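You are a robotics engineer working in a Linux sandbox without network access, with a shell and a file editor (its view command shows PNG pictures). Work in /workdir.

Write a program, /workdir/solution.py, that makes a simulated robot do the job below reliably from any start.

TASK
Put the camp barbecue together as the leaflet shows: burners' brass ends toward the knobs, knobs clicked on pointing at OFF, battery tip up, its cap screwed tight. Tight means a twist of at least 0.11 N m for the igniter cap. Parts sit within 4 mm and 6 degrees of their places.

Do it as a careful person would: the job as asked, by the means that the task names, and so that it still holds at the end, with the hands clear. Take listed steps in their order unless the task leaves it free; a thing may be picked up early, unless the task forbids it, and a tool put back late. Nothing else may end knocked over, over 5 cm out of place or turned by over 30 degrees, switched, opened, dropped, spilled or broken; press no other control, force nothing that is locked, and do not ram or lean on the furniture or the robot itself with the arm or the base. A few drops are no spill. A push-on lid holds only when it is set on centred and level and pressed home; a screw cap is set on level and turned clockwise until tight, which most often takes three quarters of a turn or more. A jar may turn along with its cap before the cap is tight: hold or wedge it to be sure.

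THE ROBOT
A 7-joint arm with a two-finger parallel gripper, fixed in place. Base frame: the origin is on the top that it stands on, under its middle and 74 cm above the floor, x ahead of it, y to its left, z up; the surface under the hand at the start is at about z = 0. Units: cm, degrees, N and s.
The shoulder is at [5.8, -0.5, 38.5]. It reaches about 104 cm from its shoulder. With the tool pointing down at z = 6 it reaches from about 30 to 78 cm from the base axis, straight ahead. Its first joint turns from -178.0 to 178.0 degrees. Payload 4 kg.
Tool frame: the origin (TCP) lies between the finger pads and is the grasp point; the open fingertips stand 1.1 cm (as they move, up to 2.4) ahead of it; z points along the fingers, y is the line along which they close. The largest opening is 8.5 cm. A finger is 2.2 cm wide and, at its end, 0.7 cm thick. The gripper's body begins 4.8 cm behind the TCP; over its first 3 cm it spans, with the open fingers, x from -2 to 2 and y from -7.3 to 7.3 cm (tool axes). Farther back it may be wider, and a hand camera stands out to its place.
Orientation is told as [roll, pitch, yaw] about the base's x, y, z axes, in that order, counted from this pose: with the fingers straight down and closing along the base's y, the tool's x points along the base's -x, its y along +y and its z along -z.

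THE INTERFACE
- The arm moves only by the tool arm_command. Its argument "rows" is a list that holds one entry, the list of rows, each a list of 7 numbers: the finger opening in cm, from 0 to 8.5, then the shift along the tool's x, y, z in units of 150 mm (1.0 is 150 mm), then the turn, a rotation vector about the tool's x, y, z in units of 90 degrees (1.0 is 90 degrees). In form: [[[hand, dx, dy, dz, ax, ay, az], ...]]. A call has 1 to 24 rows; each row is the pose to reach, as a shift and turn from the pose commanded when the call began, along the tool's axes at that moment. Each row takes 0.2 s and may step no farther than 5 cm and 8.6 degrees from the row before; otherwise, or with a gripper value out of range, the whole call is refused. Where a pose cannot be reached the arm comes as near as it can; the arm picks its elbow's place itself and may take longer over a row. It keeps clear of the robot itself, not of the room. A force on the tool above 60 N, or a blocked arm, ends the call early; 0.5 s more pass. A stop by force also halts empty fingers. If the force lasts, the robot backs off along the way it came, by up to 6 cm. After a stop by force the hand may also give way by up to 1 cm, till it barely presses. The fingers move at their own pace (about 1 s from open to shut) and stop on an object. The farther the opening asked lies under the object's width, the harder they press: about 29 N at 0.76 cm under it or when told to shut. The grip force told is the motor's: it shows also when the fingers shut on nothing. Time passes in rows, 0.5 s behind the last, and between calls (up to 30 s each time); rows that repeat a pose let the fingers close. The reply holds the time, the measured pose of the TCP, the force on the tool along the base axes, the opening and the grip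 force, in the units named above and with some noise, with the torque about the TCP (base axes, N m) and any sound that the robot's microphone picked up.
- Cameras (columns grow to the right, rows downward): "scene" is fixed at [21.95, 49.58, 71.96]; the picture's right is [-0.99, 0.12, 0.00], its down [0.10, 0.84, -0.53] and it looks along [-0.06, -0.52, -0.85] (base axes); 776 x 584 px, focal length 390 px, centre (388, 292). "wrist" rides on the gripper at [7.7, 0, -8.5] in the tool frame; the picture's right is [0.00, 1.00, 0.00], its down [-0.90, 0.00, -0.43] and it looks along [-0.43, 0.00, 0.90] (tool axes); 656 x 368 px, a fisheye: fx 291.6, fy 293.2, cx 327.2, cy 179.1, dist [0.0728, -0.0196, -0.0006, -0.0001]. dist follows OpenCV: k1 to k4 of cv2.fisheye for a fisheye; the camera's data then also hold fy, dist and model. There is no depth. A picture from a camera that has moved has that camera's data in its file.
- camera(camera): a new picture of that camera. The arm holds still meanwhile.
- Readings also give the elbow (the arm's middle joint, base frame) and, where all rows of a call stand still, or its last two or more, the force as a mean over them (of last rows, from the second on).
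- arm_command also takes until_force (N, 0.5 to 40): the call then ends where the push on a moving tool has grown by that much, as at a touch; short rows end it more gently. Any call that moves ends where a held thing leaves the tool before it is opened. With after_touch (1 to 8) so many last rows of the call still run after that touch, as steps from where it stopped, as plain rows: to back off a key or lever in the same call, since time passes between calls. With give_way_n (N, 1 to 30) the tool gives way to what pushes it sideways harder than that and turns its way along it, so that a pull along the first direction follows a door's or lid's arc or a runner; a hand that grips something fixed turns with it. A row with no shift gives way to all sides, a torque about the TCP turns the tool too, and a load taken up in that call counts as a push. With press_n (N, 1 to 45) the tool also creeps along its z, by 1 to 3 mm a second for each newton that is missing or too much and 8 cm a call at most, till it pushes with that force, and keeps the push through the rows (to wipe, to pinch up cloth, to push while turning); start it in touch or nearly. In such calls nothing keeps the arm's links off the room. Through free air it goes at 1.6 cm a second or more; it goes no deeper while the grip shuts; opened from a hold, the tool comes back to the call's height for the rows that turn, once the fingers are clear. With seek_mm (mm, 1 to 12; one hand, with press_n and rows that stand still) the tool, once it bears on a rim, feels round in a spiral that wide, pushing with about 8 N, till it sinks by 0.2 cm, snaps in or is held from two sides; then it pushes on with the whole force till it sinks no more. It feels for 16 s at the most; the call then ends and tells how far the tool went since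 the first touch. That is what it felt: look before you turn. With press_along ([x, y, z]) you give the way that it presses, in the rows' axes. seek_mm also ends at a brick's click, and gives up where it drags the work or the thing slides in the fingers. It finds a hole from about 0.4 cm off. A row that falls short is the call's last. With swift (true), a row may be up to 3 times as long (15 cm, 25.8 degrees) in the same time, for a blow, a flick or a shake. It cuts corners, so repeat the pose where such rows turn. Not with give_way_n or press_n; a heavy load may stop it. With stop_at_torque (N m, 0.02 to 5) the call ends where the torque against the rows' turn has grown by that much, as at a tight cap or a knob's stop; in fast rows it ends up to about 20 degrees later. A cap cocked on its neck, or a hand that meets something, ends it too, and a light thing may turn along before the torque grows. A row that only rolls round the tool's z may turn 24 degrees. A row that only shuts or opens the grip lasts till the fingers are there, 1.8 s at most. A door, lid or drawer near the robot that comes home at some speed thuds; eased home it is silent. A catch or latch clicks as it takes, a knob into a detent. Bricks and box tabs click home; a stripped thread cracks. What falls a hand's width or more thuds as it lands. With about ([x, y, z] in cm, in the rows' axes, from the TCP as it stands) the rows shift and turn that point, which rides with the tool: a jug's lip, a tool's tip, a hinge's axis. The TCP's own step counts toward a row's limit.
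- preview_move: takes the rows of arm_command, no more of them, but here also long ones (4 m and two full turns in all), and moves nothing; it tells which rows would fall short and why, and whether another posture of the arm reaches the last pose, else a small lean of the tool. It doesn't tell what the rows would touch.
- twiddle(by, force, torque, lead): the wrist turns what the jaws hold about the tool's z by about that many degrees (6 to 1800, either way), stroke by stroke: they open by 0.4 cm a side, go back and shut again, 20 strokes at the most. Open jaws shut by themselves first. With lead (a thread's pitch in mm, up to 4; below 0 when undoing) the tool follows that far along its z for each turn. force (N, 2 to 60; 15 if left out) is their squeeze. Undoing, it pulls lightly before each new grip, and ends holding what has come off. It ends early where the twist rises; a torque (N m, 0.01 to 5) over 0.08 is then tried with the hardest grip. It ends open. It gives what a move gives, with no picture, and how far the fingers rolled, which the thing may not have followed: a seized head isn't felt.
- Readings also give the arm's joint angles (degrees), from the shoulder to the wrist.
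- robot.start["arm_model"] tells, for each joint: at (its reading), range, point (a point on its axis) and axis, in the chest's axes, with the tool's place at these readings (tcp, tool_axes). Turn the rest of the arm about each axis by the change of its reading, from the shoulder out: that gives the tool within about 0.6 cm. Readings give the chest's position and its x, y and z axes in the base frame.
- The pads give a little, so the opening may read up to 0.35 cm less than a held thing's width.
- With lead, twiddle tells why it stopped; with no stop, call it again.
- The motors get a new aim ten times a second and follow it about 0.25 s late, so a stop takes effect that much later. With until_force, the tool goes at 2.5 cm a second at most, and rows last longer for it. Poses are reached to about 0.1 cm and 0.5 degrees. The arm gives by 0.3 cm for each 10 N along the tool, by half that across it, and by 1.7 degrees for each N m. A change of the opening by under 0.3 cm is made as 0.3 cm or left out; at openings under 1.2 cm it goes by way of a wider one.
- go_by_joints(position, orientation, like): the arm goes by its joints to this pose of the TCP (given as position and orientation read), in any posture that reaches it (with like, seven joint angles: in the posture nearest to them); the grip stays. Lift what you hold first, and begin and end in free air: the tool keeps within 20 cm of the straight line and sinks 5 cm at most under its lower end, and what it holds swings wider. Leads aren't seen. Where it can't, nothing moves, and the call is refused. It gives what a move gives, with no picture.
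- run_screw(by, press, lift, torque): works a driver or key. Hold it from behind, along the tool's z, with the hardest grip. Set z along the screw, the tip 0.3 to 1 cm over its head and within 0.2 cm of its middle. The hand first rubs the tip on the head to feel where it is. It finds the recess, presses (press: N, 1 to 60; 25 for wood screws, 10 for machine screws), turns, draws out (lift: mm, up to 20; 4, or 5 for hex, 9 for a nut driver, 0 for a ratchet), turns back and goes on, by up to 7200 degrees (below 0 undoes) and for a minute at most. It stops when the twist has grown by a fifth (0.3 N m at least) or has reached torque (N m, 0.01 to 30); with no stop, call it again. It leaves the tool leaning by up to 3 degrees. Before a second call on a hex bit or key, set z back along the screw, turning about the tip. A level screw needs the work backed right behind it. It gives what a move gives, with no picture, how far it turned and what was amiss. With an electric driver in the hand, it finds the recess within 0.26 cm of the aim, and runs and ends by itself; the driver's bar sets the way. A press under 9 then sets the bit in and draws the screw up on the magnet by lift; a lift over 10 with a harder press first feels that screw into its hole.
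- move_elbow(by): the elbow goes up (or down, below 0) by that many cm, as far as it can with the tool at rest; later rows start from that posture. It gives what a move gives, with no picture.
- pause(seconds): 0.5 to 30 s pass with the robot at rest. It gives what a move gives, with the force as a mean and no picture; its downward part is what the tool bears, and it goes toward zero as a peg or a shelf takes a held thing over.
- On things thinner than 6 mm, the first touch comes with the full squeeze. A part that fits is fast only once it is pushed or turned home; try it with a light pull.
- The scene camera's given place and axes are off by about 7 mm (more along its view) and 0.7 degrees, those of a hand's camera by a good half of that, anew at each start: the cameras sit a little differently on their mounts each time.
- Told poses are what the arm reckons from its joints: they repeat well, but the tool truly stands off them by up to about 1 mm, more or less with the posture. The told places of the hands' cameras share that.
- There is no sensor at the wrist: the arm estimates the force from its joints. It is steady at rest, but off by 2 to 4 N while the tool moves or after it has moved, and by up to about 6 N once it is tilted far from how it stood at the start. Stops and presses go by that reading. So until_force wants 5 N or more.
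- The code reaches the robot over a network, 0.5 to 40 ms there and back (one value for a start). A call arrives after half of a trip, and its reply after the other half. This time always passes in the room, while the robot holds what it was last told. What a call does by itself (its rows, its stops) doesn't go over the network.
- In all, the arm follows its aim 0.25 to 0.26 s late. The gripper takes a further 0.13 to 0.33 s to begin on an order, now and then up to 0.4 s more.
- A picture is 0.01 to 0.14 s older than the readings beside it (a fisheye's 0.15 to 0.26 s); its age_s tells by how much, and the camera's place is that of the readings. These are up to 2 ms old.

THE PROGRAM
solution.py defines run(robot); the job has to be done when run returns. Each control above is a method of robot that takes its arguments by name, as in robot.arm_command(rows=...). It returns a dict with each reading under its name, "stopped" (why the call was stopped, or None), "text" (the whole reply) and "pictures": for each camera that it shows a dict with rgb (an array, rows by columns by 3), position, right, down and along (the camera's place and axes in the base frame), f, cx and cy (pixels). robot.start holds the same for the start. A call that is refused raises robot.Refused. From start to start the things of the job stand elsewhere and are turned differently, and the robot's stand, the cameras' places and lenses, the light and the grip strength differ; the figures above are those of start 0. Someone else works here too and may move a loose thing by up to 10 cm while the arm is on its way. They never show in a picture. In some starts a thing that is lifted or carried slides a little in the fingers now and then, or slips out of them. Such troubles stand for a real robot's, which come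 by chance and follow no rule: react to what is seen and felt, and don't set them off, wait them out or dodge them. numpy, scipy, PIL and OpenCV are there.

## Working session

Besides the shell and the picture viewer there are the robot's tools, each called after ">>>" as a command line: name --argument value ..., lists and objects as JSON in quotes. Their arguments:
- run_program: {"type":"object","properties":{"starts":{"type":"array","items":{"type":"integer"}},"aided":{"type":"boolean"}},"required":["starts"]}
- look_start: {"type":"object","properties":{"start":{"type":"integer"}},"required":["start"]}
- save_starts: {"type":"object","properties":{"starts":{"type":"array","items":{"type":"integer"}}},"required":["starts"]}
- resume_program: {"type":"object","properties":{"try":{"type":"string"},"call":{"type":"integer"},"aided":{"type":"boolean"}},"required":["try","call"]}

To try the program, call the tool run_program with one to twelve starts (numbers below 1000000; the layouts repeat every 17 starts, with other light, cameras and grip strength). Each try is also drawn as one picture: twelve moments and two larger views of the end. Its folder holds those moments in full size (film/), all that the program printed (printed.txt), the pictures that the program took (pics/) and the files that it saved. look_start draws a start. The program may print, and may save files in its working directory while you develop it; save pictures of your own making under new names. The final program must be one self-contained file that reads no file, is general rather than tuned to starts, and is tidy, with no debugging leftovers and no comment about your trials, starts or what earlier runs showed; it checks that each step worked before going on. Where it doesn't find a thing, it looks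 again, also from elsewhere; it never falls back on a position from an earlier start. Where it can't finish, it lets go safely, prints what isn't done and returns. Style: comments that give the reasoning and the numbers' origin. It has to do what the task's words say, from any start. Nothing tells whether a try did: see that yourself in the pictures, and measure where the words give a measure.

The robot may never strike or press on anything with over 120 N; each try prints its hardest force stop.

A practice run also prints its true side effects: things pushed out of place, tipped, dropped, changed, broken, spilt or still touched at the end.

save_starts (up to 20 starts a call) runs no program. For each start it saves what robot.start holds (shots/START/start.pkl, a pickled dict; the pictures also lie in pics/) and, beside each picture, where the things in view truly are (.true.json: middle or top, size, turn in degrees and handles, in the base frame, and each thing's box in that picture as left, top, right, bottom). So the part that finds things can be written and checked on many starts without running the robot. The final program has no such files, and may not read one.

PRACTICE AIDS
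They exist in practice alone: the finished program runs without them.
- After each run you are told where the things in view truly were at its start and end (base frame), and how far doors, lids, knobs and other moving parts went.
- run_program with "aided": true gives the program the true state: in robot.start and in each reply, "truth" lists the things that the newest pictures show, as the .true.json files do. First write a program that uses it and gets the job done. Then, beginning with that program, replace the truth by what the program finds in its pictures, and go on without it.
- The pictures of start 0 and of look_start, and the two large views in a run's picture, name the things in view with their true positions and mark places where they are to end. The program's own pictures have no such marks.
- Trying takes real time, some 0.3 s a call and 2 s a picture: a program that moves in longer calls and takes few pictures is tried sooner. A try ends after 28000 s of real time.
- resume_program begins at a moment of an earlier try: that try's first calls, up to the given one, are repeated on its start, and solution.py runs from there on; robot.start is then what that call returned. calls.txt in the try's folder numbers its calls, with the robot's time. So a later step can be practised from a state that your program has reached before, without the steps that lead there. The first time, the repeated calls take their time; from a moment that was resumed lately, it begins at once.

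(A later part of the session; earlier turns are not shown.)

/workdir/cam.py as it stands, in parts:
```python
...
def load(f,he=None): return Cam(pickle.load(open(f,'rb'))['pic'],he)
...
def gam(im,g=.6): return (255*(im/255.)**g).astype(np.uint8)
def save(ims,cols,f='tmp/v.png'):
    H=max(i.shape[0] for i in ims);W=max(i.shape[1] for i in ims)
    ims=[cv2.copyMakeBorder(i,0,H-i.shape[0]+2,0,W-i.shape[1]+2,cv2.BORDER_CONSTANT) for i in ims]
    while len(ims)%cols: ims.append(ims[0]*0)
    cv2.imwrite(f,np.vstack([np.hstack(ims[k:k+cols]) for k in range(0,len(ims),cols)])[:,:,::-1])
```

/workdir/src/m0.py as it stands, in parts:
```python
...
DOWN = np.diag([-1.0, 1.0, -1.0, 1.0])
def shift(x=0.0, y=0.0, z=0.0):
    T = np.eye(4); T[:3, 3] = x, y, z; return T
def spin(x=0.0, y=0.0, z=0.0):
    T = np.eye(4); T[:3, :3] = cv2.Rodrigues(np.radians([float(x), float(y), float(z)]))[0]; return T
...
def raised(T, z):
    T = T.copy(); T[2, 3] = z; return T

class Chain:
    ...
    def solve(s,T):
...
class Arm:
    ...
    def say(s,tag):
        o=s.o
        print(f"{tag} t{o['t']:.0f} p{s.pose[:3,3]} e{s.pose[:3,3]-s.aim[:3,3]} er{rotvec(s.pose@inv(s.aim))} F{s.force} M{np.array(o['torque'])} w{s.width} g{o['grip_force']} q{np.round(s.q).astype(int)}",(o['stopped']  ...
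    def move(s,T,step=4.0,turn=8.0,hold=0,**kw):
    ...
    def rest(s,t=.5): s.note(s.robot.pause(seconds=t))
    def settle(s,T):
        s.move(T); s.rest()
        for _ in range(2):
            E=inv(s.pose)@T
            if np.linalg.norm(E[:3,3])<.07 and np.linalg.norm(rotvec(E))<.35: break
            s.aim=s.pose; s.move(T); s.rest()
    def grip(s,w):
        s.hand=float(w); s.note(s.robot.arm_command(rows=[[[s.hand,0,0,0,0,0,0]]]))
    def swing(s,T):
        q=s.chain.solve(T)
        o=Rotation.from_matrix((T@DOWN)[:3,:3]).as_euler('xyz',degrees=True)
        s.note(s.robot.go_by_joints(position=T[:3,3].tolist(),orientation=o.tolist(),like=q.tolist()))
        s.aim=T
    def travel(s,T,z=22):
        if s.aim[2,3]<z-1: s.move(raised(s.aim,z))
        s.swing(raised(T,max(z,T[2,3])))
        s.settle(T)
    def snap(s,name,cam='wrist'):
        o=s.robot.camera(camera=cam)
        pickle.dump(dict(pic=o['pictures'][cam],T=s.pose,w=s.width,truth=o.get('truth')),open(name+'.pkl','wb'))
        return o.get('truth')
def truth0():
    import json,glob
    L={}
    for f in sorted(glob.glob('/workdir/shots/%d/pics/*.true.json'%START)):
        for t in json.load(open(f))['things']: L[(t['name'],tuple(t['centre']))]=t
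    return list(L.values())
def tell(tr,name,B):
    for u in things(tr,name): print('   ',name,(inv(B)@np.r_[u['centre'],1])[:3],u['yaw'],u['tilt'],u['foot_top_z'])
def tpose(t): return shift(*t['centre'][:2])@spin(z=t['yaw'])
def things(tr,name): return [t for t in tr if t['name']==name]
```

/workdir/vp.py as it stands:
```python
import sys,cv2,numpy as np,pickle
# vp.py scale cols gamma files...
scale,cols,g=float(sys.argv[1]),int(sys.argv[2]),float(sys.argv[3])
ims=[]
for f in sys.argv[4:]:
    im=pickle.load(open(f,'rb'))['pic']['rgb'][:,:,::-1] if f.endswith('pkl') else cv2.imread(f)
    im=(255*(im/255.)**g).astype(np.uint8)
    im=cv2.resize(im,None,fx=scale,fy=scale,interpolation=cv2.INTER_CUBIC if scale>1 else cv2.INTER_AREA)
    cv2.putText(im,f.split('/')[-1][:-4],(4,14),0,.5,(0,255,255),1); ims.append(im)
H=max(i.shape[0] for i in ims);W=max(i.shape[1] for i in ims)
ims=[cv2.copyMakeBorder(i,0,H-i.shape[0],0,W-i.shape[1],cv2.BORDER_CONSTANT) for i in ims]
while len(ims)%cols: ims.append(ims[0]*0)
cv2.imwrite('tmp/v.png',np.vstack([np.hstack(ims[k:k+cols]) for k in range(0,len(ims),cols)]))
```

>>> resume_program --try "015_start4" --call 331 --aided true

```text
start 4: the program ran to its end; ended at 708 s after 250 calls; force stops 0; side effects: cb cap is still touched; picture: runs/016_start4/film.png
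truly, at the start (base frame, cm): camp barbecue middle [47.1, 1.8, 5.5], turned 135.0 degrees; burner tube middle [43.7, 26.8, 0.8], turned 136.0 degrees; burner tube middle [35.7, 27.2, 0.8], turned 131.0 degrees; burner tube middle [34.1, 33.3, 0.8], turned 142.0 degrees; flame guard middle [29.8, 37.5, 1.1], turned 134.0 degrees; flame guard middle [20.8, 44.5, 1.1], turned 138.0 degrees; flame guard middle [7.7, 51.7, 1.1], turned -26.0 degrees; griddle plate middle [72.5, -6.7, 1.1], turned 135.0 degrees; grill grate middle [76.2, -20.8, 0.6], turned -53.0 degrees; grill grate middle [90.3, -36.3, 0.6], turned -67.0 degrees; igniter battery middle [24.5, 22.0, 2.5], turned -56.0 degrees; gas knob middle [68.6, 4.8, 1.4], turned 102.0 degrees; gas knob middle [63.5, 12.9, 1.4], turned -119.0 degrees; gas knob middle [62.2, 19.7, 1.4], turned 128.0 degrees; igniter cap middle [53.5, 19.8, 1.5], turned -70.0 degrees; battery block middle [30.1, 16.6, 1.1], turned 135.0 degrees
truly, at the end (base frame, cm): camp barbecue middle [47.1, 1.8, 5.5], turned 135.0 degrees; burner tube middle [38.1, 5.6, 5.2], turned 135.0 degrees; burner tube middle [51.0, -7.1, 5.2], turned 135.0 degrees; flame guard middle [29.8, 37.5, 1.1], turned 134.0 degrees; flame guard middle [44.5, -0.7, 7.7], turned -45.0 degrees; griddle plate middle [50.9, -7.3, 10.3], turned 135.0 degrees; grill grate middle [44.6, -0.8, 9.8], turned -45.0 degrees; grill grate middle [76.9, -16.7, 0.6], turned -114.0 degrees; gas knob middle [68.6, 4.8, 1.4], turned 102.0 degrees; gas knob middle [63.5, 12.9, 1.4], turned -119.0 degrees; gas knob middle [62.2, 19.7, 1.4], turned 128.0 degrees; igniter cap middle [46.5, 15.8, 11.2], turned -70.0 degrees; battery block middle [30.1, 16.6, 1.1], turned 135.0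 degrees
free (np.float64(-0.212), np.float64(0.007))
shut (np.float64(-0.315), np.float64(0.008))
104.1 (np.float64(-0.202), np.float64(0.074)) -64.0 11.2 []
103.5 (np.float64(-0.132), np.float64(0.015)) -64.0 11.2 []
102.5 (np.float64(-0.046), np.float64(0.048)) -64.0 11.2 []
101.3 (np.float64(0.1), np.float64(0.06)) -65.0 11.2 []
97.4 (np.float64(-0.006), np.float64(0.01)) -69.0 11.2 []
93.7 (np.float64(0.187), np.float64(0.115)) -70.0 11.2 []
89.9 (np.float64(0.447), np.float64(0.056)) -70.0 11.2 []
85.5 (np.float64(0.182), np.float64(0.123)) -70.0 11.2 []
81.7 (np.float64(0.086), np.float64(0.092)) -70.0 11.2 []
77.6 (np.float64(0.043), np.float64(0.076)) -70.0 11.2 []
73.3 (np.float64(-0.128), np.float64(0.106)) -70.0 11.2 []
69.0 (np.float64(-0.158), np.float64(0.076)) -70.0 11.2 []
65.8 (np.float64(0.079), np.float64(0.067)) -70.0 11.2 []
61.8 (np.float64(0.247), np.float64(0.13)) -70.0 11.2 []
58.0 (np.float64(0.205), np.float64(0.038)) -70.0 11.2 []
53.8 (np.float64(0.249), np.float64(0.072)) -70.0 11.2 []
```

```bash
cd /workdir/src && cat > e9.py <<'EOF'
START=4
def run(robot):
    a=Arm(robot); tr=truth0()
    B=tpose(things(tr,'camp barbecue')[0])@shift(y=3.6)
    name='gas knob'
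    a.move(raised(a.aim,20))
    for n,(t,x,err) in enumerate(zip(things(tr,name),(-10.5,-4,2.5),(0,.15,.3))):
        P=tpose(t); S=B@shift(x+err,-13.1,9.86)
        for f in (90,-90):
            G=shift(z=2.4+1.6)@spin(z=f)@DOWN
            if a.chain.solve(P@G) is not None: break
        a.grip(2.6)
        a.travel(shift(z=10)@P@G); a.snap(f'k{n}a'); a.settle(shift(z=2)@P@G)
        a.move(shift(z=-.6)@P@G,step=.2,until_force=6); a.rest(); a.say('down')
        T=shift(z=.15)@a.aim; a.move(T); a.grip(0); a.say('shut'); a.snap(f'k{n}b'); G[2,3]=a.pose[2,3]
        a.move(raised(a.aim,17)); a.swing(raised(S@G,19)); a.settle(shift(z=2)@S@G); tell(a.snap(f'k{n}c'),name,B)
        a.move(shift(z=-1)@S@G,step=.2,until_force=6); a.rest(); a.say('on'); tell(a.snap(f'k{n}d'),name,B)
        for F in (8,14,20,28):
            a.move(a.aim,hold=4,press_n=F); print(F,[l for l in a.o['text'].split('\n')[13:]]); tell(a.snap(f'k{n}e')[::-1][:9],name,B)
        a.grip(2.2); a.move(raised(a.aim,19)); a.rest(); tell(a.snap(f'k{n}f'),name,B)
EOF
sed -i "s/    for u in things(tr,name): print/    for u in things(tr,name):\n      if u['centre'][2]>3: print/" m0.py; cat m0.py e9.py > ../solution.py
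```

```text
(no output)
```

>>> resume_program --try "015_start4" --call 331 --aided true

```text
start 4: the program ran to its end; ended at 581 s after 105 calls; force stops 0; side effects: none; picture: runs/017_start4/film.png
truly, at the start (base frame, cm): camp barbecue middle [47.1, 1.8, 5.5], turned 135.0 degrees; burner tube middle [43.7, 26.8, 0.8], turned 136.0 degrees; burner tube middle [35.7, 27.2, 0.8], turned 131.0 degrees; burner tube middle [34.1, 33.3, 0.8], turned 142.0 degrees; flame guard middle [29.8, 37.5, 1.1], turned 134.0 degrees; flame guard middle [20.8, 44.5, 1.1], turned 138.0 degrees; flame guard middle [7.7, 51.7, 1.1], turned -26.0 degrees; griddle plate middle [72.5, -6.7, 1.1], turned 135.0 degrees; grill grate middle [76.2, -20.8, 0.6], turned -53.0 degrees; grill grate middle [90.3, -36.3, 0.6], turned -67.0 degrees; igniter battery middle [24.5, 22.0, 2.5], turned -56.0 degrees; gas knob middle [68.6, 4.8, 1.4], turned 102.0 degrees; gas knob middle [63.5, 12.9, 1.4], turned -119.0 degrees; gas knob middle [62.2, 19.7, 1.4], turned 128.0 degrees; igniter cap middle [53.5, 19.8, 1.5], turned -70.0 degrees; battery block middle [30.1, 16.6, 1.1], turned 135.0 degrees
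truly, at the end (base frame, cm): camp barbecue middle [47.1, 1.8, 5.5], turned 135.0 degrees; burner tube middle [38.1, 5.6, 5.2], turned 135.0 degrees; flame guard middle [29.8, 37.5, 1.1], turned 134.0 degrees; flame guard middle [44.5, -0.7, 7.7], turned -45.0 degrees; griddle plate middle [50.9, -7.3, 10.3], turned 135.0 degrees; grill grate middle [44.6, -0.8, 9.8], turned -45.0 degrees; grill grate middle [76.9, -16.7, 0.6], turned -114.0 degrees; gas knob middle [61.2, 1.1, 11.2], turned 135.0 degrees; gas knob middle [56.6, 5.7, 11.2], turned 135.0 degrees; gas knob middle [51.6, 11.5, 11.7], turned 149.0 degrees; igniter cap middle [46.5, 15.8, 11.2], turned -63.0 degrees; battery block middle [30.1, 16.6, 1.1], turned 135.0 degrees
0 p[62.28 19.68  3.57] e[ 0.08 -0.02  0.17] er[ 0.14 -0.02  0.  ] F[-0.2  0.1  4.5] M[-0.15  0.09  0.05] w2.56 g0.2 q[19 64  0 72  0 44 19]  
shut t562 p[62.19 19.7   3.61] e[-0.01  0.    0.06] er[0.08 0.06 0.  ] F[0.3 0.7 1.5] M[-0.27  0.   -0.04] w1.2 g41.9 q[19 64  0 72  0 44 19]  
    gas knob [-10.47 -13.08  11.2 ] 135.0 0 [9.8, 12.5]
    gas knob [ -3.96 -13.08  11.2 ] 135.0 0 [9.8, 12.5]
    gas knob [  2.83 -13.08  13.2 ] 135.0 0 [11.9, 14.6]
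  stop t570 p[51.8  10.5  14.53] e[-0.04  0.    2.06] er[ 0.07  0.07 -0.1 ] F[-0.7 -0.6  0.4] M[-0.06 -0.01 -0.07] w1.2 g41.6 q[ 12  41  -2 101   2  38  31] stopped in row 8: the force on the tool changed by as much as was aske 
on t571 p[51.81 10.5  14.53] e[0.01 0.   0.  ] er[-0.  0. -0.] F[-0.5 -0.7  0. ] M[-0.03  0.   -0.05] w1.2 g42.0 q[ 12  41  -2 101   2  38  31]  
    gas knob [-10.47 -13.08  11.2 ] 135.0 0 [9.8, 12.5]
    gas knob [ -3.96 -13.08  11.2 ] 135.0 0 [9.8, 12.5]
    gas knob [  2.83 -13.08  12.3 ] 135.0 0 [10.9, 13.6]
  stop t572 p[51.82 10.5  14.53] e[ 0.02 -0.    0.  ] er[-0.07 -0.07 -0.  ] F[-2.8 -0.9  7.9] M[-0.11  0.07 -0.05] w1.2 g41.2 q[ 12  41  -1 101   2  38  31]  
8 []
    gas knob [  2.83 -13.08  12.3 ] 135.0 0 [10.9, 13.6]
    gas knob [ -3.96 -13.08  11.2 ] 135.0 0 [9.8, 12.5]
    gas knob [-10.47 -13.08  11.2 ] 135.0 0 [9.8, 12.5]
  stop t574 p[51.82 10.51 14.53] e[-0.    0.01  0.  ] er[-0.07  0.07  0.  ] F[-4.8 -1.5 14.2] M[-0.13  0.11 -0.07] w1.2 g41.6 q[ 12  41  -1 101   2  38  31]  
14 []
    gas knob [  2.83 -13.08  12.3 ] 135.0 0 [10.9, 13.6]
    gas knob [ -3.96 -13.08  11.2 ] 135.0 0 [9.8, 12.5]
    gas knob [-10.47 -13.08  11.2 ] 135.0 0 [9.8, 12.5]
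  stop t575 p[51.82 10.51 14.52] e[-0.    0.   -0.01] er[ 0.  -0.  -0.1] F[-6.6 -1.9 19.9] M[-0.15  0.16 -0.08] w1.2 g42.0 q[ 12  41  -1 101   2  38  31]  
20 []
    gas knob [  2.83 -13.08  12.3 ] 135.0 0 [10.9, 13.6]
    gas knob [ -3.96 -13.08  11.2 ] 135.0 0 [9.8, 12.5]
    gas knob [-10.47 -13.08  11.2 ] 135.0 0 [9.8, 12.5]
  stop t577 p[51.83 10.51 14.52] e[ 0.01  0.   -0.  ] er[-0.07 -0.07  0.  ] F[-9.1 -2.7 28.2] M[-0.16  0.22 -0.08] w1.2 g41.9 q[ 12  41  -1 101   2  38  31]  
28 []
    gas knob [  2.83 -13.08  12.3 ] 135.0 0 [10.9, 13.6]
    gas knob [ -3.96 -13.08  11.2 ] 135.0 0 [9.8, 12.5]
    gas knob [-10.47 -13.08  11.2 ] 135.0 0 [9.8, 12.5]
    gas knob [-10.47 -13.08  11.2 ] 135.0 0 [9.8, 12.5]
    gas knob [ -3.96 -13.08  11.2 ] 135.0 0 [9.8, 12.5]
    gas knob [  3.68 -13.64  11.7 ] 149.0 48 [9.1, 14.2]
```

```bash
cd /workdir && cut -c1-260 runs/017_start4/printed.txt | head -44; python vp.py 1 3 0.8 runs/017_start4/k0{a,b,c,d,e,f}.pkl runs/017_start4/k1{b,c,f}.pkl runs/017_start4/k2{b,d,f}.pkl
```

```text
down t483 p[68.67  4.8   3.56] e[0.07 0.   0.16] er[0.1  0.02 0.  ] F[0.8 1.8 2.1] M[-0.36 -0.03  0.03] w2.64 g0.3 q[ 4 67  0 63  0 50  8]  
shut t485 p[68.62  4.81  3.63] e[0.02 0.01 0.08] er[ 0.08  0.12 -0.  ] F[0.  1.9 1.3] M[-0.26 -0.06  0.09] w1.2 g42.0 q[ 4 67  0 63  0 50  8]  
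    gas knob [-10.47 -13.08  13.2 ] 135.0 0 [11.9, 14.6]
  stop t494 p[61.28  1.14 13.57] e[0.04 0.05 1.08] er[-0.21  0.07 -0.1 ] F[0.3 0.2 1.5] M[-0.15  0.02  0.12] w1.2 g41.7 q[ 0 50 -1 83  2 48 42] stopped in row 12: the force on the tool changed by as much as was ask 
on t495 p[61.28  1.14 13.57] e[0. 0. 0.] er[ 0. -0. -0.] F[0.2 0.4 1. ] M[-0.18 -0.01  0.12] w1.2 g41.8 q[ 0 50 -1 83  2 48 42]  
    gas knob [-10.54 -13.15  11.3 ] 135.0 0 [9.9, 12.7]
  stop t496 p[61.29  1.14 13.55] e[ 0.01  0.   -0.02] er[ 0.07 -0.07 -0.  ] F[-1.2  0.9  7.6] M[-0.11  0.1   0.13] w1.2 g41.6 q[ 0 50 -2 83  2 48 42]  
8 []
    gas knob [-10.54 -13.15  11.3 ] 135.0 0 [9.9, 12.6]
  stop t498 p[61.29  1.14 13.54] e[-0.   -0.   -0.01] er[-0. -0.  0.] F[-4.1  0.9 14.5] M[-0.14  0.13  0.1 ] w1.2 g41.7 q[ 0 50 -2 83  2 48 42]  
14 []
    gas knob [-10.54 -13.15  11.3 ] 135.0 0 [9.9, 12.6]
  stop t500 p[61.25  1.18 13.45] e[-0.04  0.04 -0.09] er[-0. -0.  0.] F[-7.3  0.8 20.2] M[0.02 0.15 0.04] w1.2 g41.6 q[ 0 50 -2 83  2 48 42]  [('heard', 'snap')]
20 ['heard: snap']
    gas knob [-10.47 -13.08  11.2 ] 135.0 0 [9.8, 12.5]
  stop t501 p[61.25  1.18 13.45] e[-0.  0.  0.] er[-0. -0.  0.] F[-10.3  -0.2  27.4] M[-0.03  0.25  0.06] w1.2 g41.8 q[ 0 50 -2 83  2 47 42]  
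28 []
    gas knob [-10.47 -13.08  11.2 ] 135.0 0 [9.8, 12.5]
    gas knob [-10.47 -13.08  11.2 ] 135.0 0 [9.8, 12.5]
down t524 p[63.54 12.94  3.57] e[0.04 0.04 0.17] er[ 0.1   0.17 -0.  ] F[-0.8  0.6  3.1] M[-0.04 -0.07 -0.01] w2.59 g0.3 q[ 11  63  -2  74   3  43 137]  
shut t526 p[63.57 12.93  3.63] e[0.07 0.03 0.08] er[ 0.14  0.04 -0.  ] F[-0.6  0.6  1.9] M[-0.08 -0.19  0.01] w1.2 g41.4 q[ 11  63  -2  74   3  43 137]  
    gas knob [-10.47 -13.08  11.2 ] 135.0 0 [9.8, 12.5]
    gas knob [ -3.89 -13.15  13.2 ] 135.0 0 [11.9, 14.6]
  stop t537 p[56.62  5.78 14.4 ] e[ 0.08 -0.02  1.91] er[-0.07  0.07  0.  ] F[ 0.3  0.4 -0.5] M[-0.09 -0.05  0.  ] w1.2 g42.0 q[ 6 45 -1 92  1 43 38] stopped in row 8: the force on the tool changed by as much as was aske 
on t538 p[56.62  5.78 14.4 ] e[0. 0. 0.] er[ 0. -0.  0.] F[ 0.1  0.7 -0.4] M[-0.14 -0.05 -0.02] w1.2 g41.8 q[ 6 45 -1 92  1 43 38]  
    gas knob [-10.47 -13.08  11.2 ] 135.0 0 [9.8, 12.5]
    gas knob [ -3.89 -13.15  12.1 ] 135.0 0 [10.8, 13.5]
  stop t539 p[56.61  5.77 13.52] e[-0.01 -0.01 -0.88] er[ 0.   -0.14  0.  ] F[ 0.4 -1.9  7.7] M[-0.14  0.11 -0.05] w1.2 g42.1 q[ 6 46 -1 93  1 42 38]  
8 []
    gas knob [ -3.89 -13.15  11.3 ] 135.0 0 [9.9, 12.6]
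    gas knob [-10.47 -13.08  11.2 ] 135.0 0 [9.8, 12.5]
  stop t541 p[56.63  5.77 13.51] e[ 0.02  0.   -0.01] er[-0.   0.  -0.1] F[-1.7 -2.3 13.3] M[-0.14  0.15 -0.04] w1.2 g42.1 q[ 6 46 -1 93  1 42 38]  
14 []
    gas knob [ -3.89 -13.15  11.3 ] 135.0 0 [9.9, 12.6]
    gas knob [-10.47 -13.08  11.2 ] 135.0 0 [9.8, 12.5]
  stop t542 p[56.62  5.75 13.44] e[-0.01 -0.02 -0.07] er[ 0. -0. -0.] F[-3.3 -2.7 19.3] M[-0.02  0.18 -0.08] w1.2 g41.7 q[ 6 46 -1 93  1 42 38]  [('heard', 'snap')]
20 ['heard: snap']
    gas knob [ -3.96 -13.08  11.2 ] 135.0 0 [9.8, 12.5]
    gas knob [-10.47 -13.08  11.2 ] 135.0 0 [9.8, 12.5]
  stop t544 p[56.62  5.75 13.44] e[0. 0. 0.] er[ 0. -0. -0.] F[-6.  -2.9 26.9] M[-0.04  0.24 -0.08] w1.2 g41.5 q[ 6 46 -1 93  1 42 38]  
28 []
    gas knob [ -3.96 -13.08  11.2 ] 135.0 0 [9.8, 12.5]
    gas knob [-10.47 -13.08  11.2 ] 135.0 0 [9.8, 12.5]
    gas knob [-10.47 -13.08  11.2 ] 135.0 0 [9.8, 12.5]
```

View /workdir/tmp/v.png

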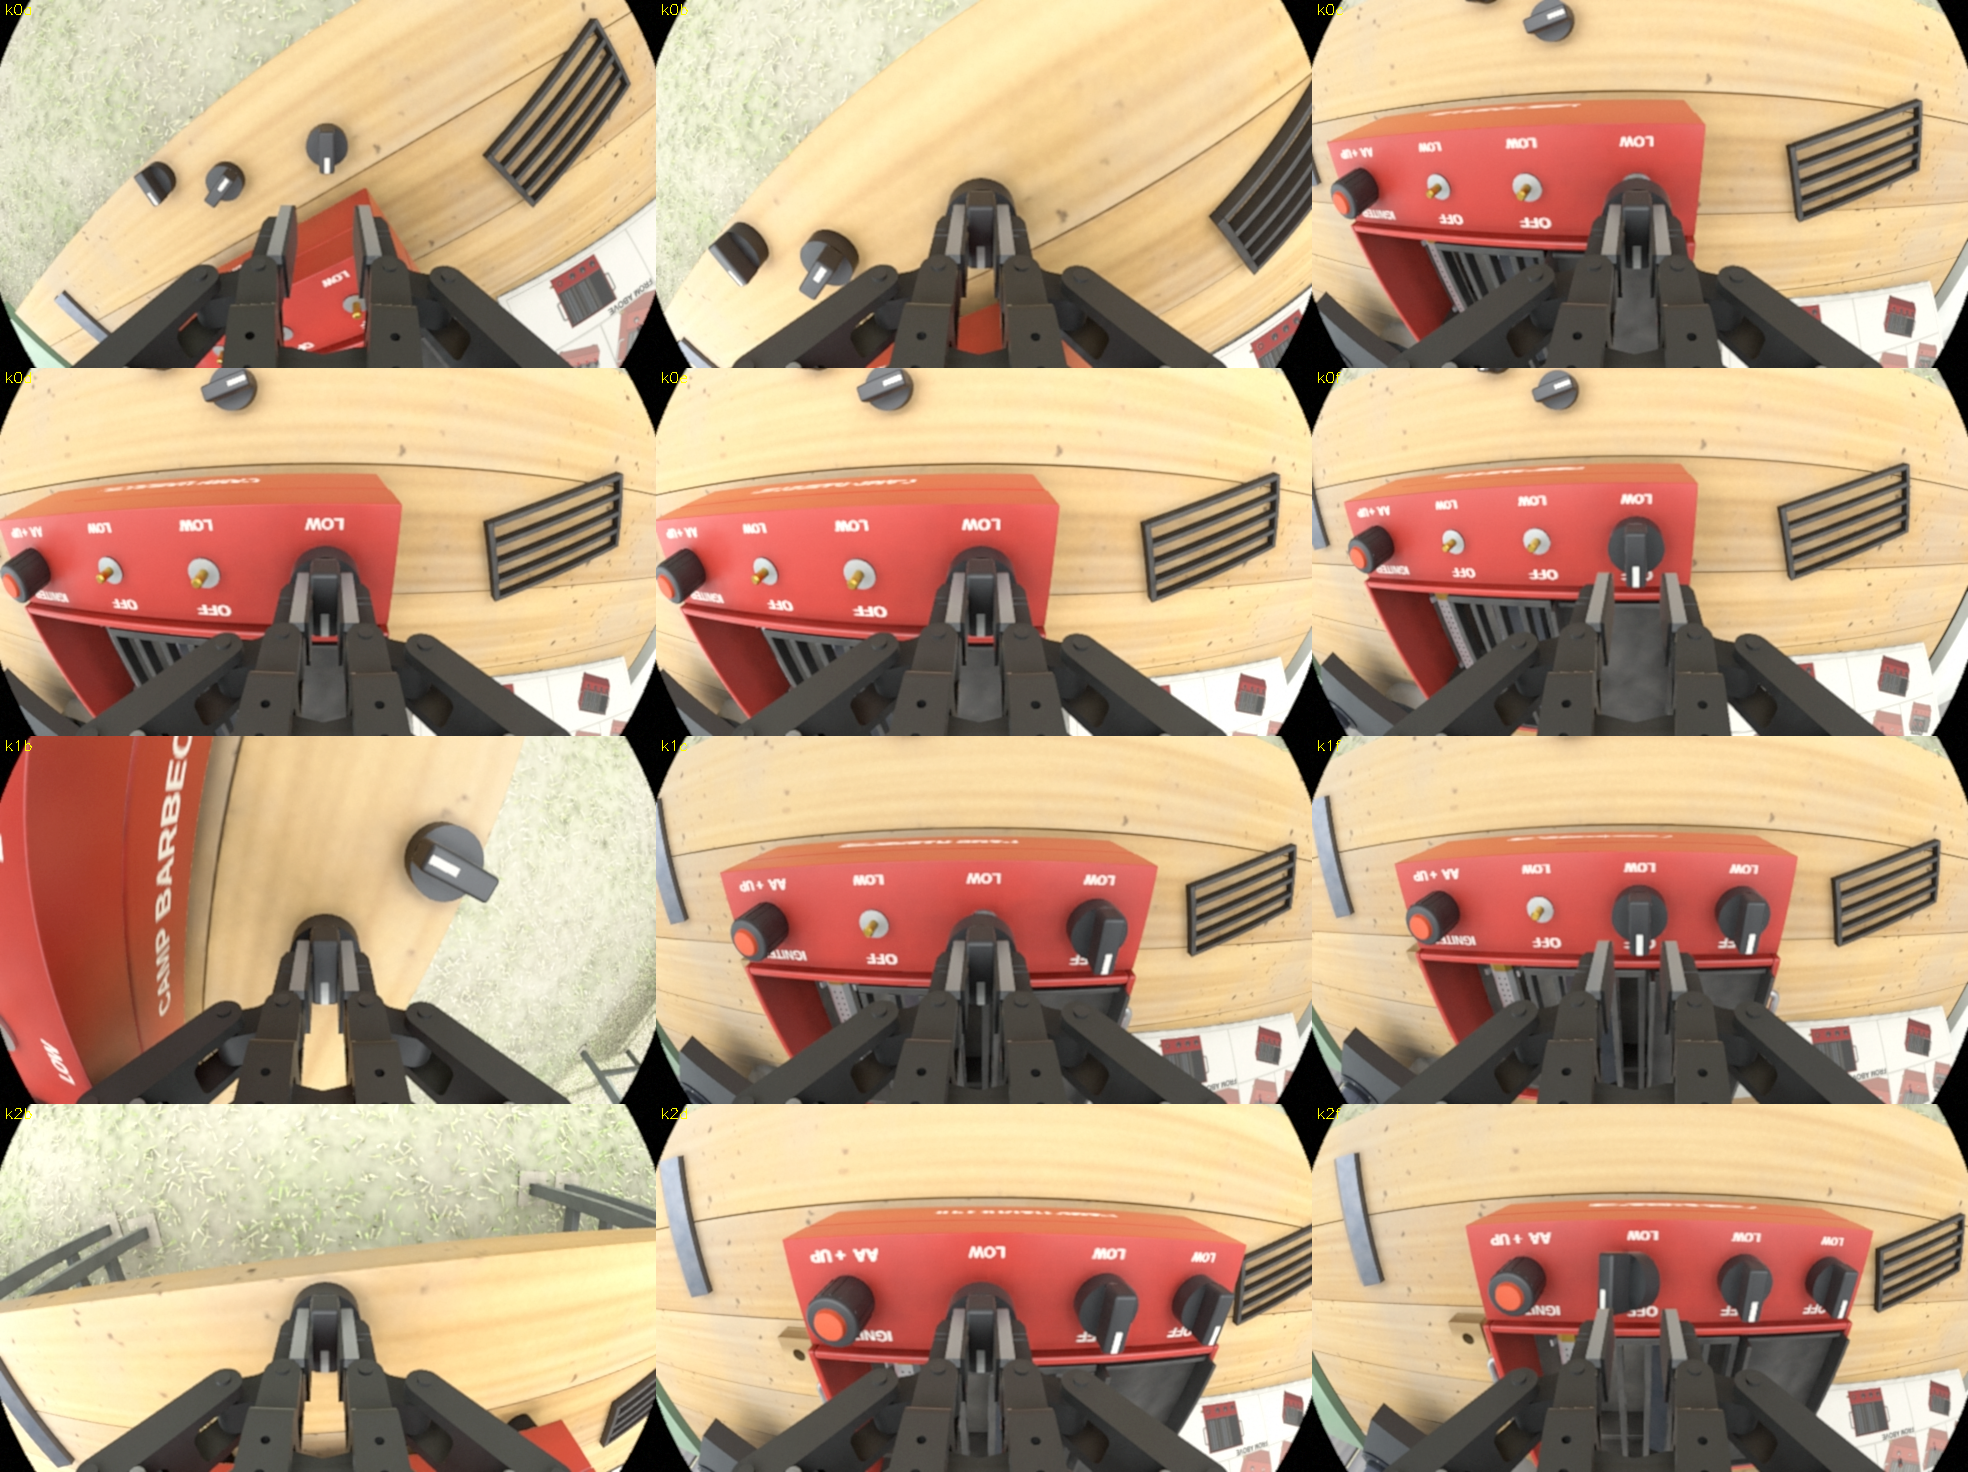

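```bash
cd /workdir/src && cat > a_geom.py <<'EOF'
import itertools

import cv2
import numpy as np
from scipy.optimize import least_squares
from scipy.spatial import ConvexHull
from scipy.spatial.transform import Rotation

# ----------------------------------------------------------------------------------------------
# Poses are 4 x 4 matrices; lengths are in cm and angles in degrees.
# ----------------------------------------------------------------------------------------------

inv = np.linalg.inv
SAME = np.eye(4)
DOWN = np.diag([-1.0, 1.0, -1.0, 1.0])  # the tool at roll, pitch and yaw 0


def shift(x=0.0, y=0.0, z=0.0):
    pose = np.eye(4)
    pose[:3, 3] = x, y, z
    return pose


def spin(x=0.0, y=0.0, z=0.0):
    """The turn by this rotation vector."""
    pose = np.eye(4)
    pose[:3, :3] = cv2.Rodrigues(np.radians(np.array([x, y, z], float)))[0]
    return pose


def nudge(six):
    return shift(*six[:3]) @ spin(*six[3:6])


def turn_of(pose):
    return Rotation.from_matrix(pose[:3, :3]).as_rotvec(degrees=True)


def apply(pose, points):
    return np.asarray(points, float) @ pose[:3, :3].T + pose[:3, 3]


def at_height(pose, z):
    return shift(z=z - pose[2, 3]) @ pose


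def heading(pose):
    """The yaw, read from the y axis: the closing line of the tool, the length of a part."""
    return np.degrees(np.arctan2(-pose[0, 1], pose[1, 1]))


def tilt(pose):
    return np.degrees(np.arccos(np.clip(pose[2, 2], -1, 1)))


def apart(a, b):
    """The level distance between two poses."""
    return np.linalg.norm(a[:2, 3] - b[:2, 3])


def wrap(angle):
    return (angle + 180) % 360 - 180


def unit(vectors):
    return vectors / (np.linalg.norm(vectors, axis=-1, keepdims=True) + 1e-9)


def sin(angle):
    return np.sin(np.radians(angle))


def cos(angle):
    return np.cos(np.radians(angle))


# ----------------------------------------------------------------------------------------------
# Shapes. One model of each thing serves to find it, to measure it and to keep clear of it.
# ----------------------------------------------------------------------------------------------

class Prism:
    """A convex outline drawn out along one axis. A round one shows no creases on its side."""

    def __init__(self, outline, axis, span, colour=None, rounded=False):
        outline = np.array(outline, float)
        outline = outline[ConvexHull(outline).vertices]
        sides = np.roll(outline, -1, axis=0) - outline
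        normals = np.insert(unit(sides[:, ::-1] * [1, -1]), axis, 0, axis=1)
        low, high = (np.insert(outline, axis, end, axis=1) for end in span)
        along = np.eye(3)[axis]
        self.colour = colour
        self.corners = np.vstack([low, high])
        self.normals = np.vstack([normals, -along, along])
        self.offsets = (self.corners @ self.normals.T).max(axis=0)
        self.edges = []  # two ends, the normals of the two faces, whether it shows only in outline
        for i, normal in enumerate(normals):
            j = (i + 1) % len(normals)
            self.edges += [(low[i], low[j], normal, -along, False),
                           (high[i], high[j], normal, along, False),
                           (low[j], high[j], normal, normals[j], rounded)]

    def distance(self, points):
        """Below zero inside; outside it is never more than the true distance."""
        return (points @ self.normals.T - self.offsets).max(axis=-1)

    def hides(self, eye, points):
        """Whether the line of sight to each point passes through the prism."""
        room = self.offsets - 0.02 - self.normals @ eye
        rate = (points - eye) @ self.normals.T
        share = room / np.where(np.abs(rate) < 1e-9, 1e-9, rate)
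        enter = np.where(rate <= -1e-9, share, 0).max(axis=-1)
        leave = np.where(rate > -1e-9, share, 1).min(axis=-1)
        return enter < leave


def box(x, y, z, colour=None):
    return Prism(list(itertools.product(x, y)), 2, sorted(z), colour)


def rod(radius, z, colour=None, at=(0, 0), sides=24):
    angles = np.arange(sides) * 360 / sides
    return Prism(np.c_[cos(angles), sin(angles)] * radius + at, 2, z, colour, rounded=True)


def bar(half_profile, y, colour=None):
    """A prism along y; its profile, in x and z, is the same on both sides."""
    return Prism([(side * x, z) for x, z in half_profile for side in (1, -1)], 1, y, colour)


class Shape:
    """Prisms that make up a thing, with points about `spacing` apart along their edges."""

    def __init__(self, *prisms, spacing=0.5):
        self.prisms = prisms
        self.corners = np.vstack([prism.corners for prism in prisms])
        samples = []
        for prism in prisms:
            for a, b, left, right, outline_only in prism.edges:
                count = int(np.ceil(np.linalg.norm(b - a) / spacing))
                points = a + np.outer((np.arange(count) + 0.5) / count, b - a)
                # Where prisms of one colour join, there is no edge to be seen.
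                for other in prisms:
                    if other is not prism and other.colour == prism.colour:
                        points = points[other.distance(points) > 0.01]
                samples.append(np.c_[points, np.tile([*unit(b - a), *left, *right, outline_only],
                                                     (len(points), 1))])
        samples = np.vstack(samples)
        self.points, self.tangents, self.left, self.right = np.split(samples[:, :12], 4, axis=1)
        self.outline_only = samples[:, 12] > 0

    def distance(self, points):
        return np.min([prism.distance(points) for prism in self.prisms], axis=0)

    def hides(self, eye, points):
        return np.any([prism.hides(eye, points) for prism in self.prisms], axis=0)


EOF
cat > b_shapes.py <<'EOF'
TUBE_PROFILE = [(0.65, 0), (1.1, 0.45), (1.1, 1.15), (0.65, 1.6)]
TUBE = Shape(bar(TUBE_PROFILE, (-5.3, 7.3), "white"), bar(TUBE_PROFILE, (-7.3, -5.3), "brass"))
GUARD = Shape(*(Prism([(s * x, z) for x, z in sheet], 1, (-8.1, 8.1), "steel") for s in (1, -1)
                for sheet in ([(2.2, 0), (2.2, 0.9), (2.05, 0.9), (2.05, 0)],
                              [(2.2, 0.9), (0, 2.1), (0, 1.93), (2.2, 0.73)])))
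GRIDDLE = Shape(box((-4.4, 4.4), (-8.8, 8.8), (0, 0.4), "dark"),
                *(box((s * 4.05, s * 4.4), (-8.8, 8.8), (0, 2.2), "dark") for s in (1, -1)),
                *(box((-4.4, 4.4), (s * 8.45, s * 8.8), (0, 1.2), "dark") for s in (1, -1)))
GRATE = Shape(*(box((x - 0.27, x + 0.27), (-8.8, 8.8), (0, 1.1), "dark")
                for x in np.linspace(-4.1, 4.1, 5)),
              *(box((-4.4, 4.4), (s * 8.2, s * 8.8), (0, 1.1), "dark") for s in (1, -1)))
BATTERY = Shape(rod(0.7, (0, 3.2), "blue"), rod(0.7, (3.2, 4.85)), rod(0.27, (4.85, 5), "steel"))
CAP = Shape(rod(1.5, (0, 2.6), "dark"), rod(0.85, (2.6, 3), "red"))
KNOB = Shape(rod(1.7, (0, 1.2), "dark"), box((-0.6, 0.6), (-1.6, 1.6), (1.2, 2.68), "dark"),
             box((-0.18, 0.18), (0.25, 1.55), (2.68, 2.7), "white"))
BLOCK = Shape(box((-2.2, 2.2), (-2.2, 2.2), (0, 2.2)))
STEMS = [(x, -13.1) for x in (-10.5, -4.0, 2.5)]
WELL = (10.4, -13.1)
BARBECUE = Shape(
    box((-14, 14), (-16.8, -9.5), (1, 9.8), "red"),
    *(box((-14, 14), (s * 9.0, s * 9.5), (1, 10.4), "red") for s in (1, -1)),
    *(box((s * 13.55, s * 14), (-9.5, 9.5), (1, 10.4), "red") for s in (1, -1)),
    *(rod(0.9, (9.8, 9.86), "white", at) for at in STEMS),
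    *(rod(0.28, (9.86, 10.9), "brass", at, 8) for at in STEMS),
    rod(1.0, (9.8, 10.4), "dark", WELL),
    *(box((s * 14, s * 16.85), (-4.9, 4.9), (8, 9)) for s in (1, -1)))

def fingertip(width):
    return 1.1 - 4.4 + np.sqrt(5.75 ** 2 - (width / 2 - 0.57) ** 2)

def hand(width):
    inner, tip = width / 2, fingertip(width)
    swing = np.degrees(np.arccos((inner - 0.57) / 5.75)) - 56.7
    y, z = 3.06 + 3.17 * cos(swing), -8.35 + 3.17 * sin(swing)
    finger = [(inner, tip), (inner + 0.7, tip), (inner + 1.15, tip - 1.2),
              (inner + 1.15, tip - 4), (inner, tip - 4)]
    links = [(inner + 0.1, tip - 3.9), (inner + 1.2, tip - 3.9), (inner + 3.2, tip - 4.7),
             (y + 0.7, z), (y + 0.3, z - 0.8), (0.7, -8.5)]
    return [Prism([(s * a, b) for a, b in outline], 0, (-half, half))
            for s in (1, -1) for outline, half in ((finger, 1.1), (links, 2.0))] + [
        box((-2.0, 2.0), (-3.8, 3.8), (-8, -6.3)), rod(3.8, (-14, -7.5), sides=12)]

EOF
cat > c_view.py <<'EOF'
MOUNT = shift(7.7, 0, -8.5) @ spin(y=-25.5) @ spin(z=90)
class View:
    def __init__(self, picture, pose):
        self.picture, self.pose = picture, pose
        self.rgb = picture["rgb"].astype(np.float32)
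    def project(self, points, pose=None):
        picture = self.picture
        x, y, z = np.moveaxis(apply(inv(self.pose if pose is None else pose), points), -1, 0)
        if picture.get("model") == "fisheye":
            radius = np.hypot(x, y) + 1e-9
            angle = np.arctan2(radius, z)
            scale = angle * np.polyval([*picture["dist"][::-1], 1], angle ** 2) / radius
        else:
            scale = 1 / np.maximum(z, 1e-3)
        return np.stack([x * scale * picture["f"] + picture["cx"],
                         y * scale * picture.get("fy", picture["f"]) + picture["cy"]], axis=-1)
EOF
cat > ../ov.py <<'EOF'
import sys,pickle,glob
exec(open('/workdir/src/a_geom.py').read()+open('/workdir/src/b_shapes.py').read()+open('/workdir/src/c_view.py').read())
from cam import save,gam
np.set_printoptions(precision=3,suppress=True,linewidth=170)
HE=np.load('/workdir/tmp/he4b.npy')[:6]
def lv(f):
    d=pickle.load(open(f,'rb')); T=d.get('T')
    if T is None: T=np.eye(4); T[:3,:3]=d['R']; T[:3,3]=d['p']
    v=View(d['pic'],T@MOUNT@nudge(HE)); v.T=T; v.w=d.get('w',8.5); v.truth=d.get('truth'); return v
def draw(v,items,box=None,k=3,g=.7):
    pts=[]
    for sh,P in items:
        eye=inv(P)@v.pose[:,3]; d=eye[:3]-sh.points; l=(d*sh.left).sum(1)>0; r=(d*sh.right).sum(1)>0
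        ok=np.where(sh.outline_only,l^r,l|r)&~sh.hides(eye[:3],sh.points)
        pts.append(v.project(apply(P,sh.points[ok])))
    pts=np.vstack(pts)
    if box is None:
        lo=np.clip(pts.min(0)-12,0,None).astype(int); hi=np.minimum(pts.max(0)+12,[656,368]).astype(int)
    else: lo,hi=np.array(box[:2]),np.array(box[2:])
    im=cv2.resize(gam(v.picture['rgb'][lo[1]:hi[1],lo[0]:hi[0]],g),None,fx=k,fy=k,interpolation=cv2.INTER_CUBIC)
    for p in pts:
        q=(p-lo+.5)*k-.5; cv2.circle(im,(int(round(q[0])),int(round(q[1]))),1,(0,255,0),-1)
    return im
def tp(x,y,a): return shift(x,y)@spin(z=a)
B=tp(47.1,1.8,135)@shift(0.04,3.58)
if __name__=='__main__':
    R='runs/007_start4/'
    ims=[draw(lv('runs/008_start4/w5.pkl'),[(Shape(*hand(5)),lv('runs/008_start4/w5.pkl').T)],(0,170,656,368),1.5,.5),
    draw(lv('runs/008_start4/w1.2.pkl'),[(Shape(*hand(1.2)),lv('runs/008_start4/w1.2.pkl').T)],(0,170,656,368),1.5,.5),
    draw(lv(R+'b00.pkl'),[(BARBECUE,B)],(0,0,656,368),1.5),draw(lv(R+'b02.pkl'),[(BARBECUE,B)],(0,0,656,368),1.5),
    draw(lv(R+'tube17.pkl'),[(BARBECUE,B)],(300,0,656,368),1.5),draw(lv(R+'plate23.pkl'),[(BARBECUE,B)],(0,0,656,368),1.5)]
    save(ims,2)
EOF
cd .. && python ov.py
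```

```text
(no output)
```

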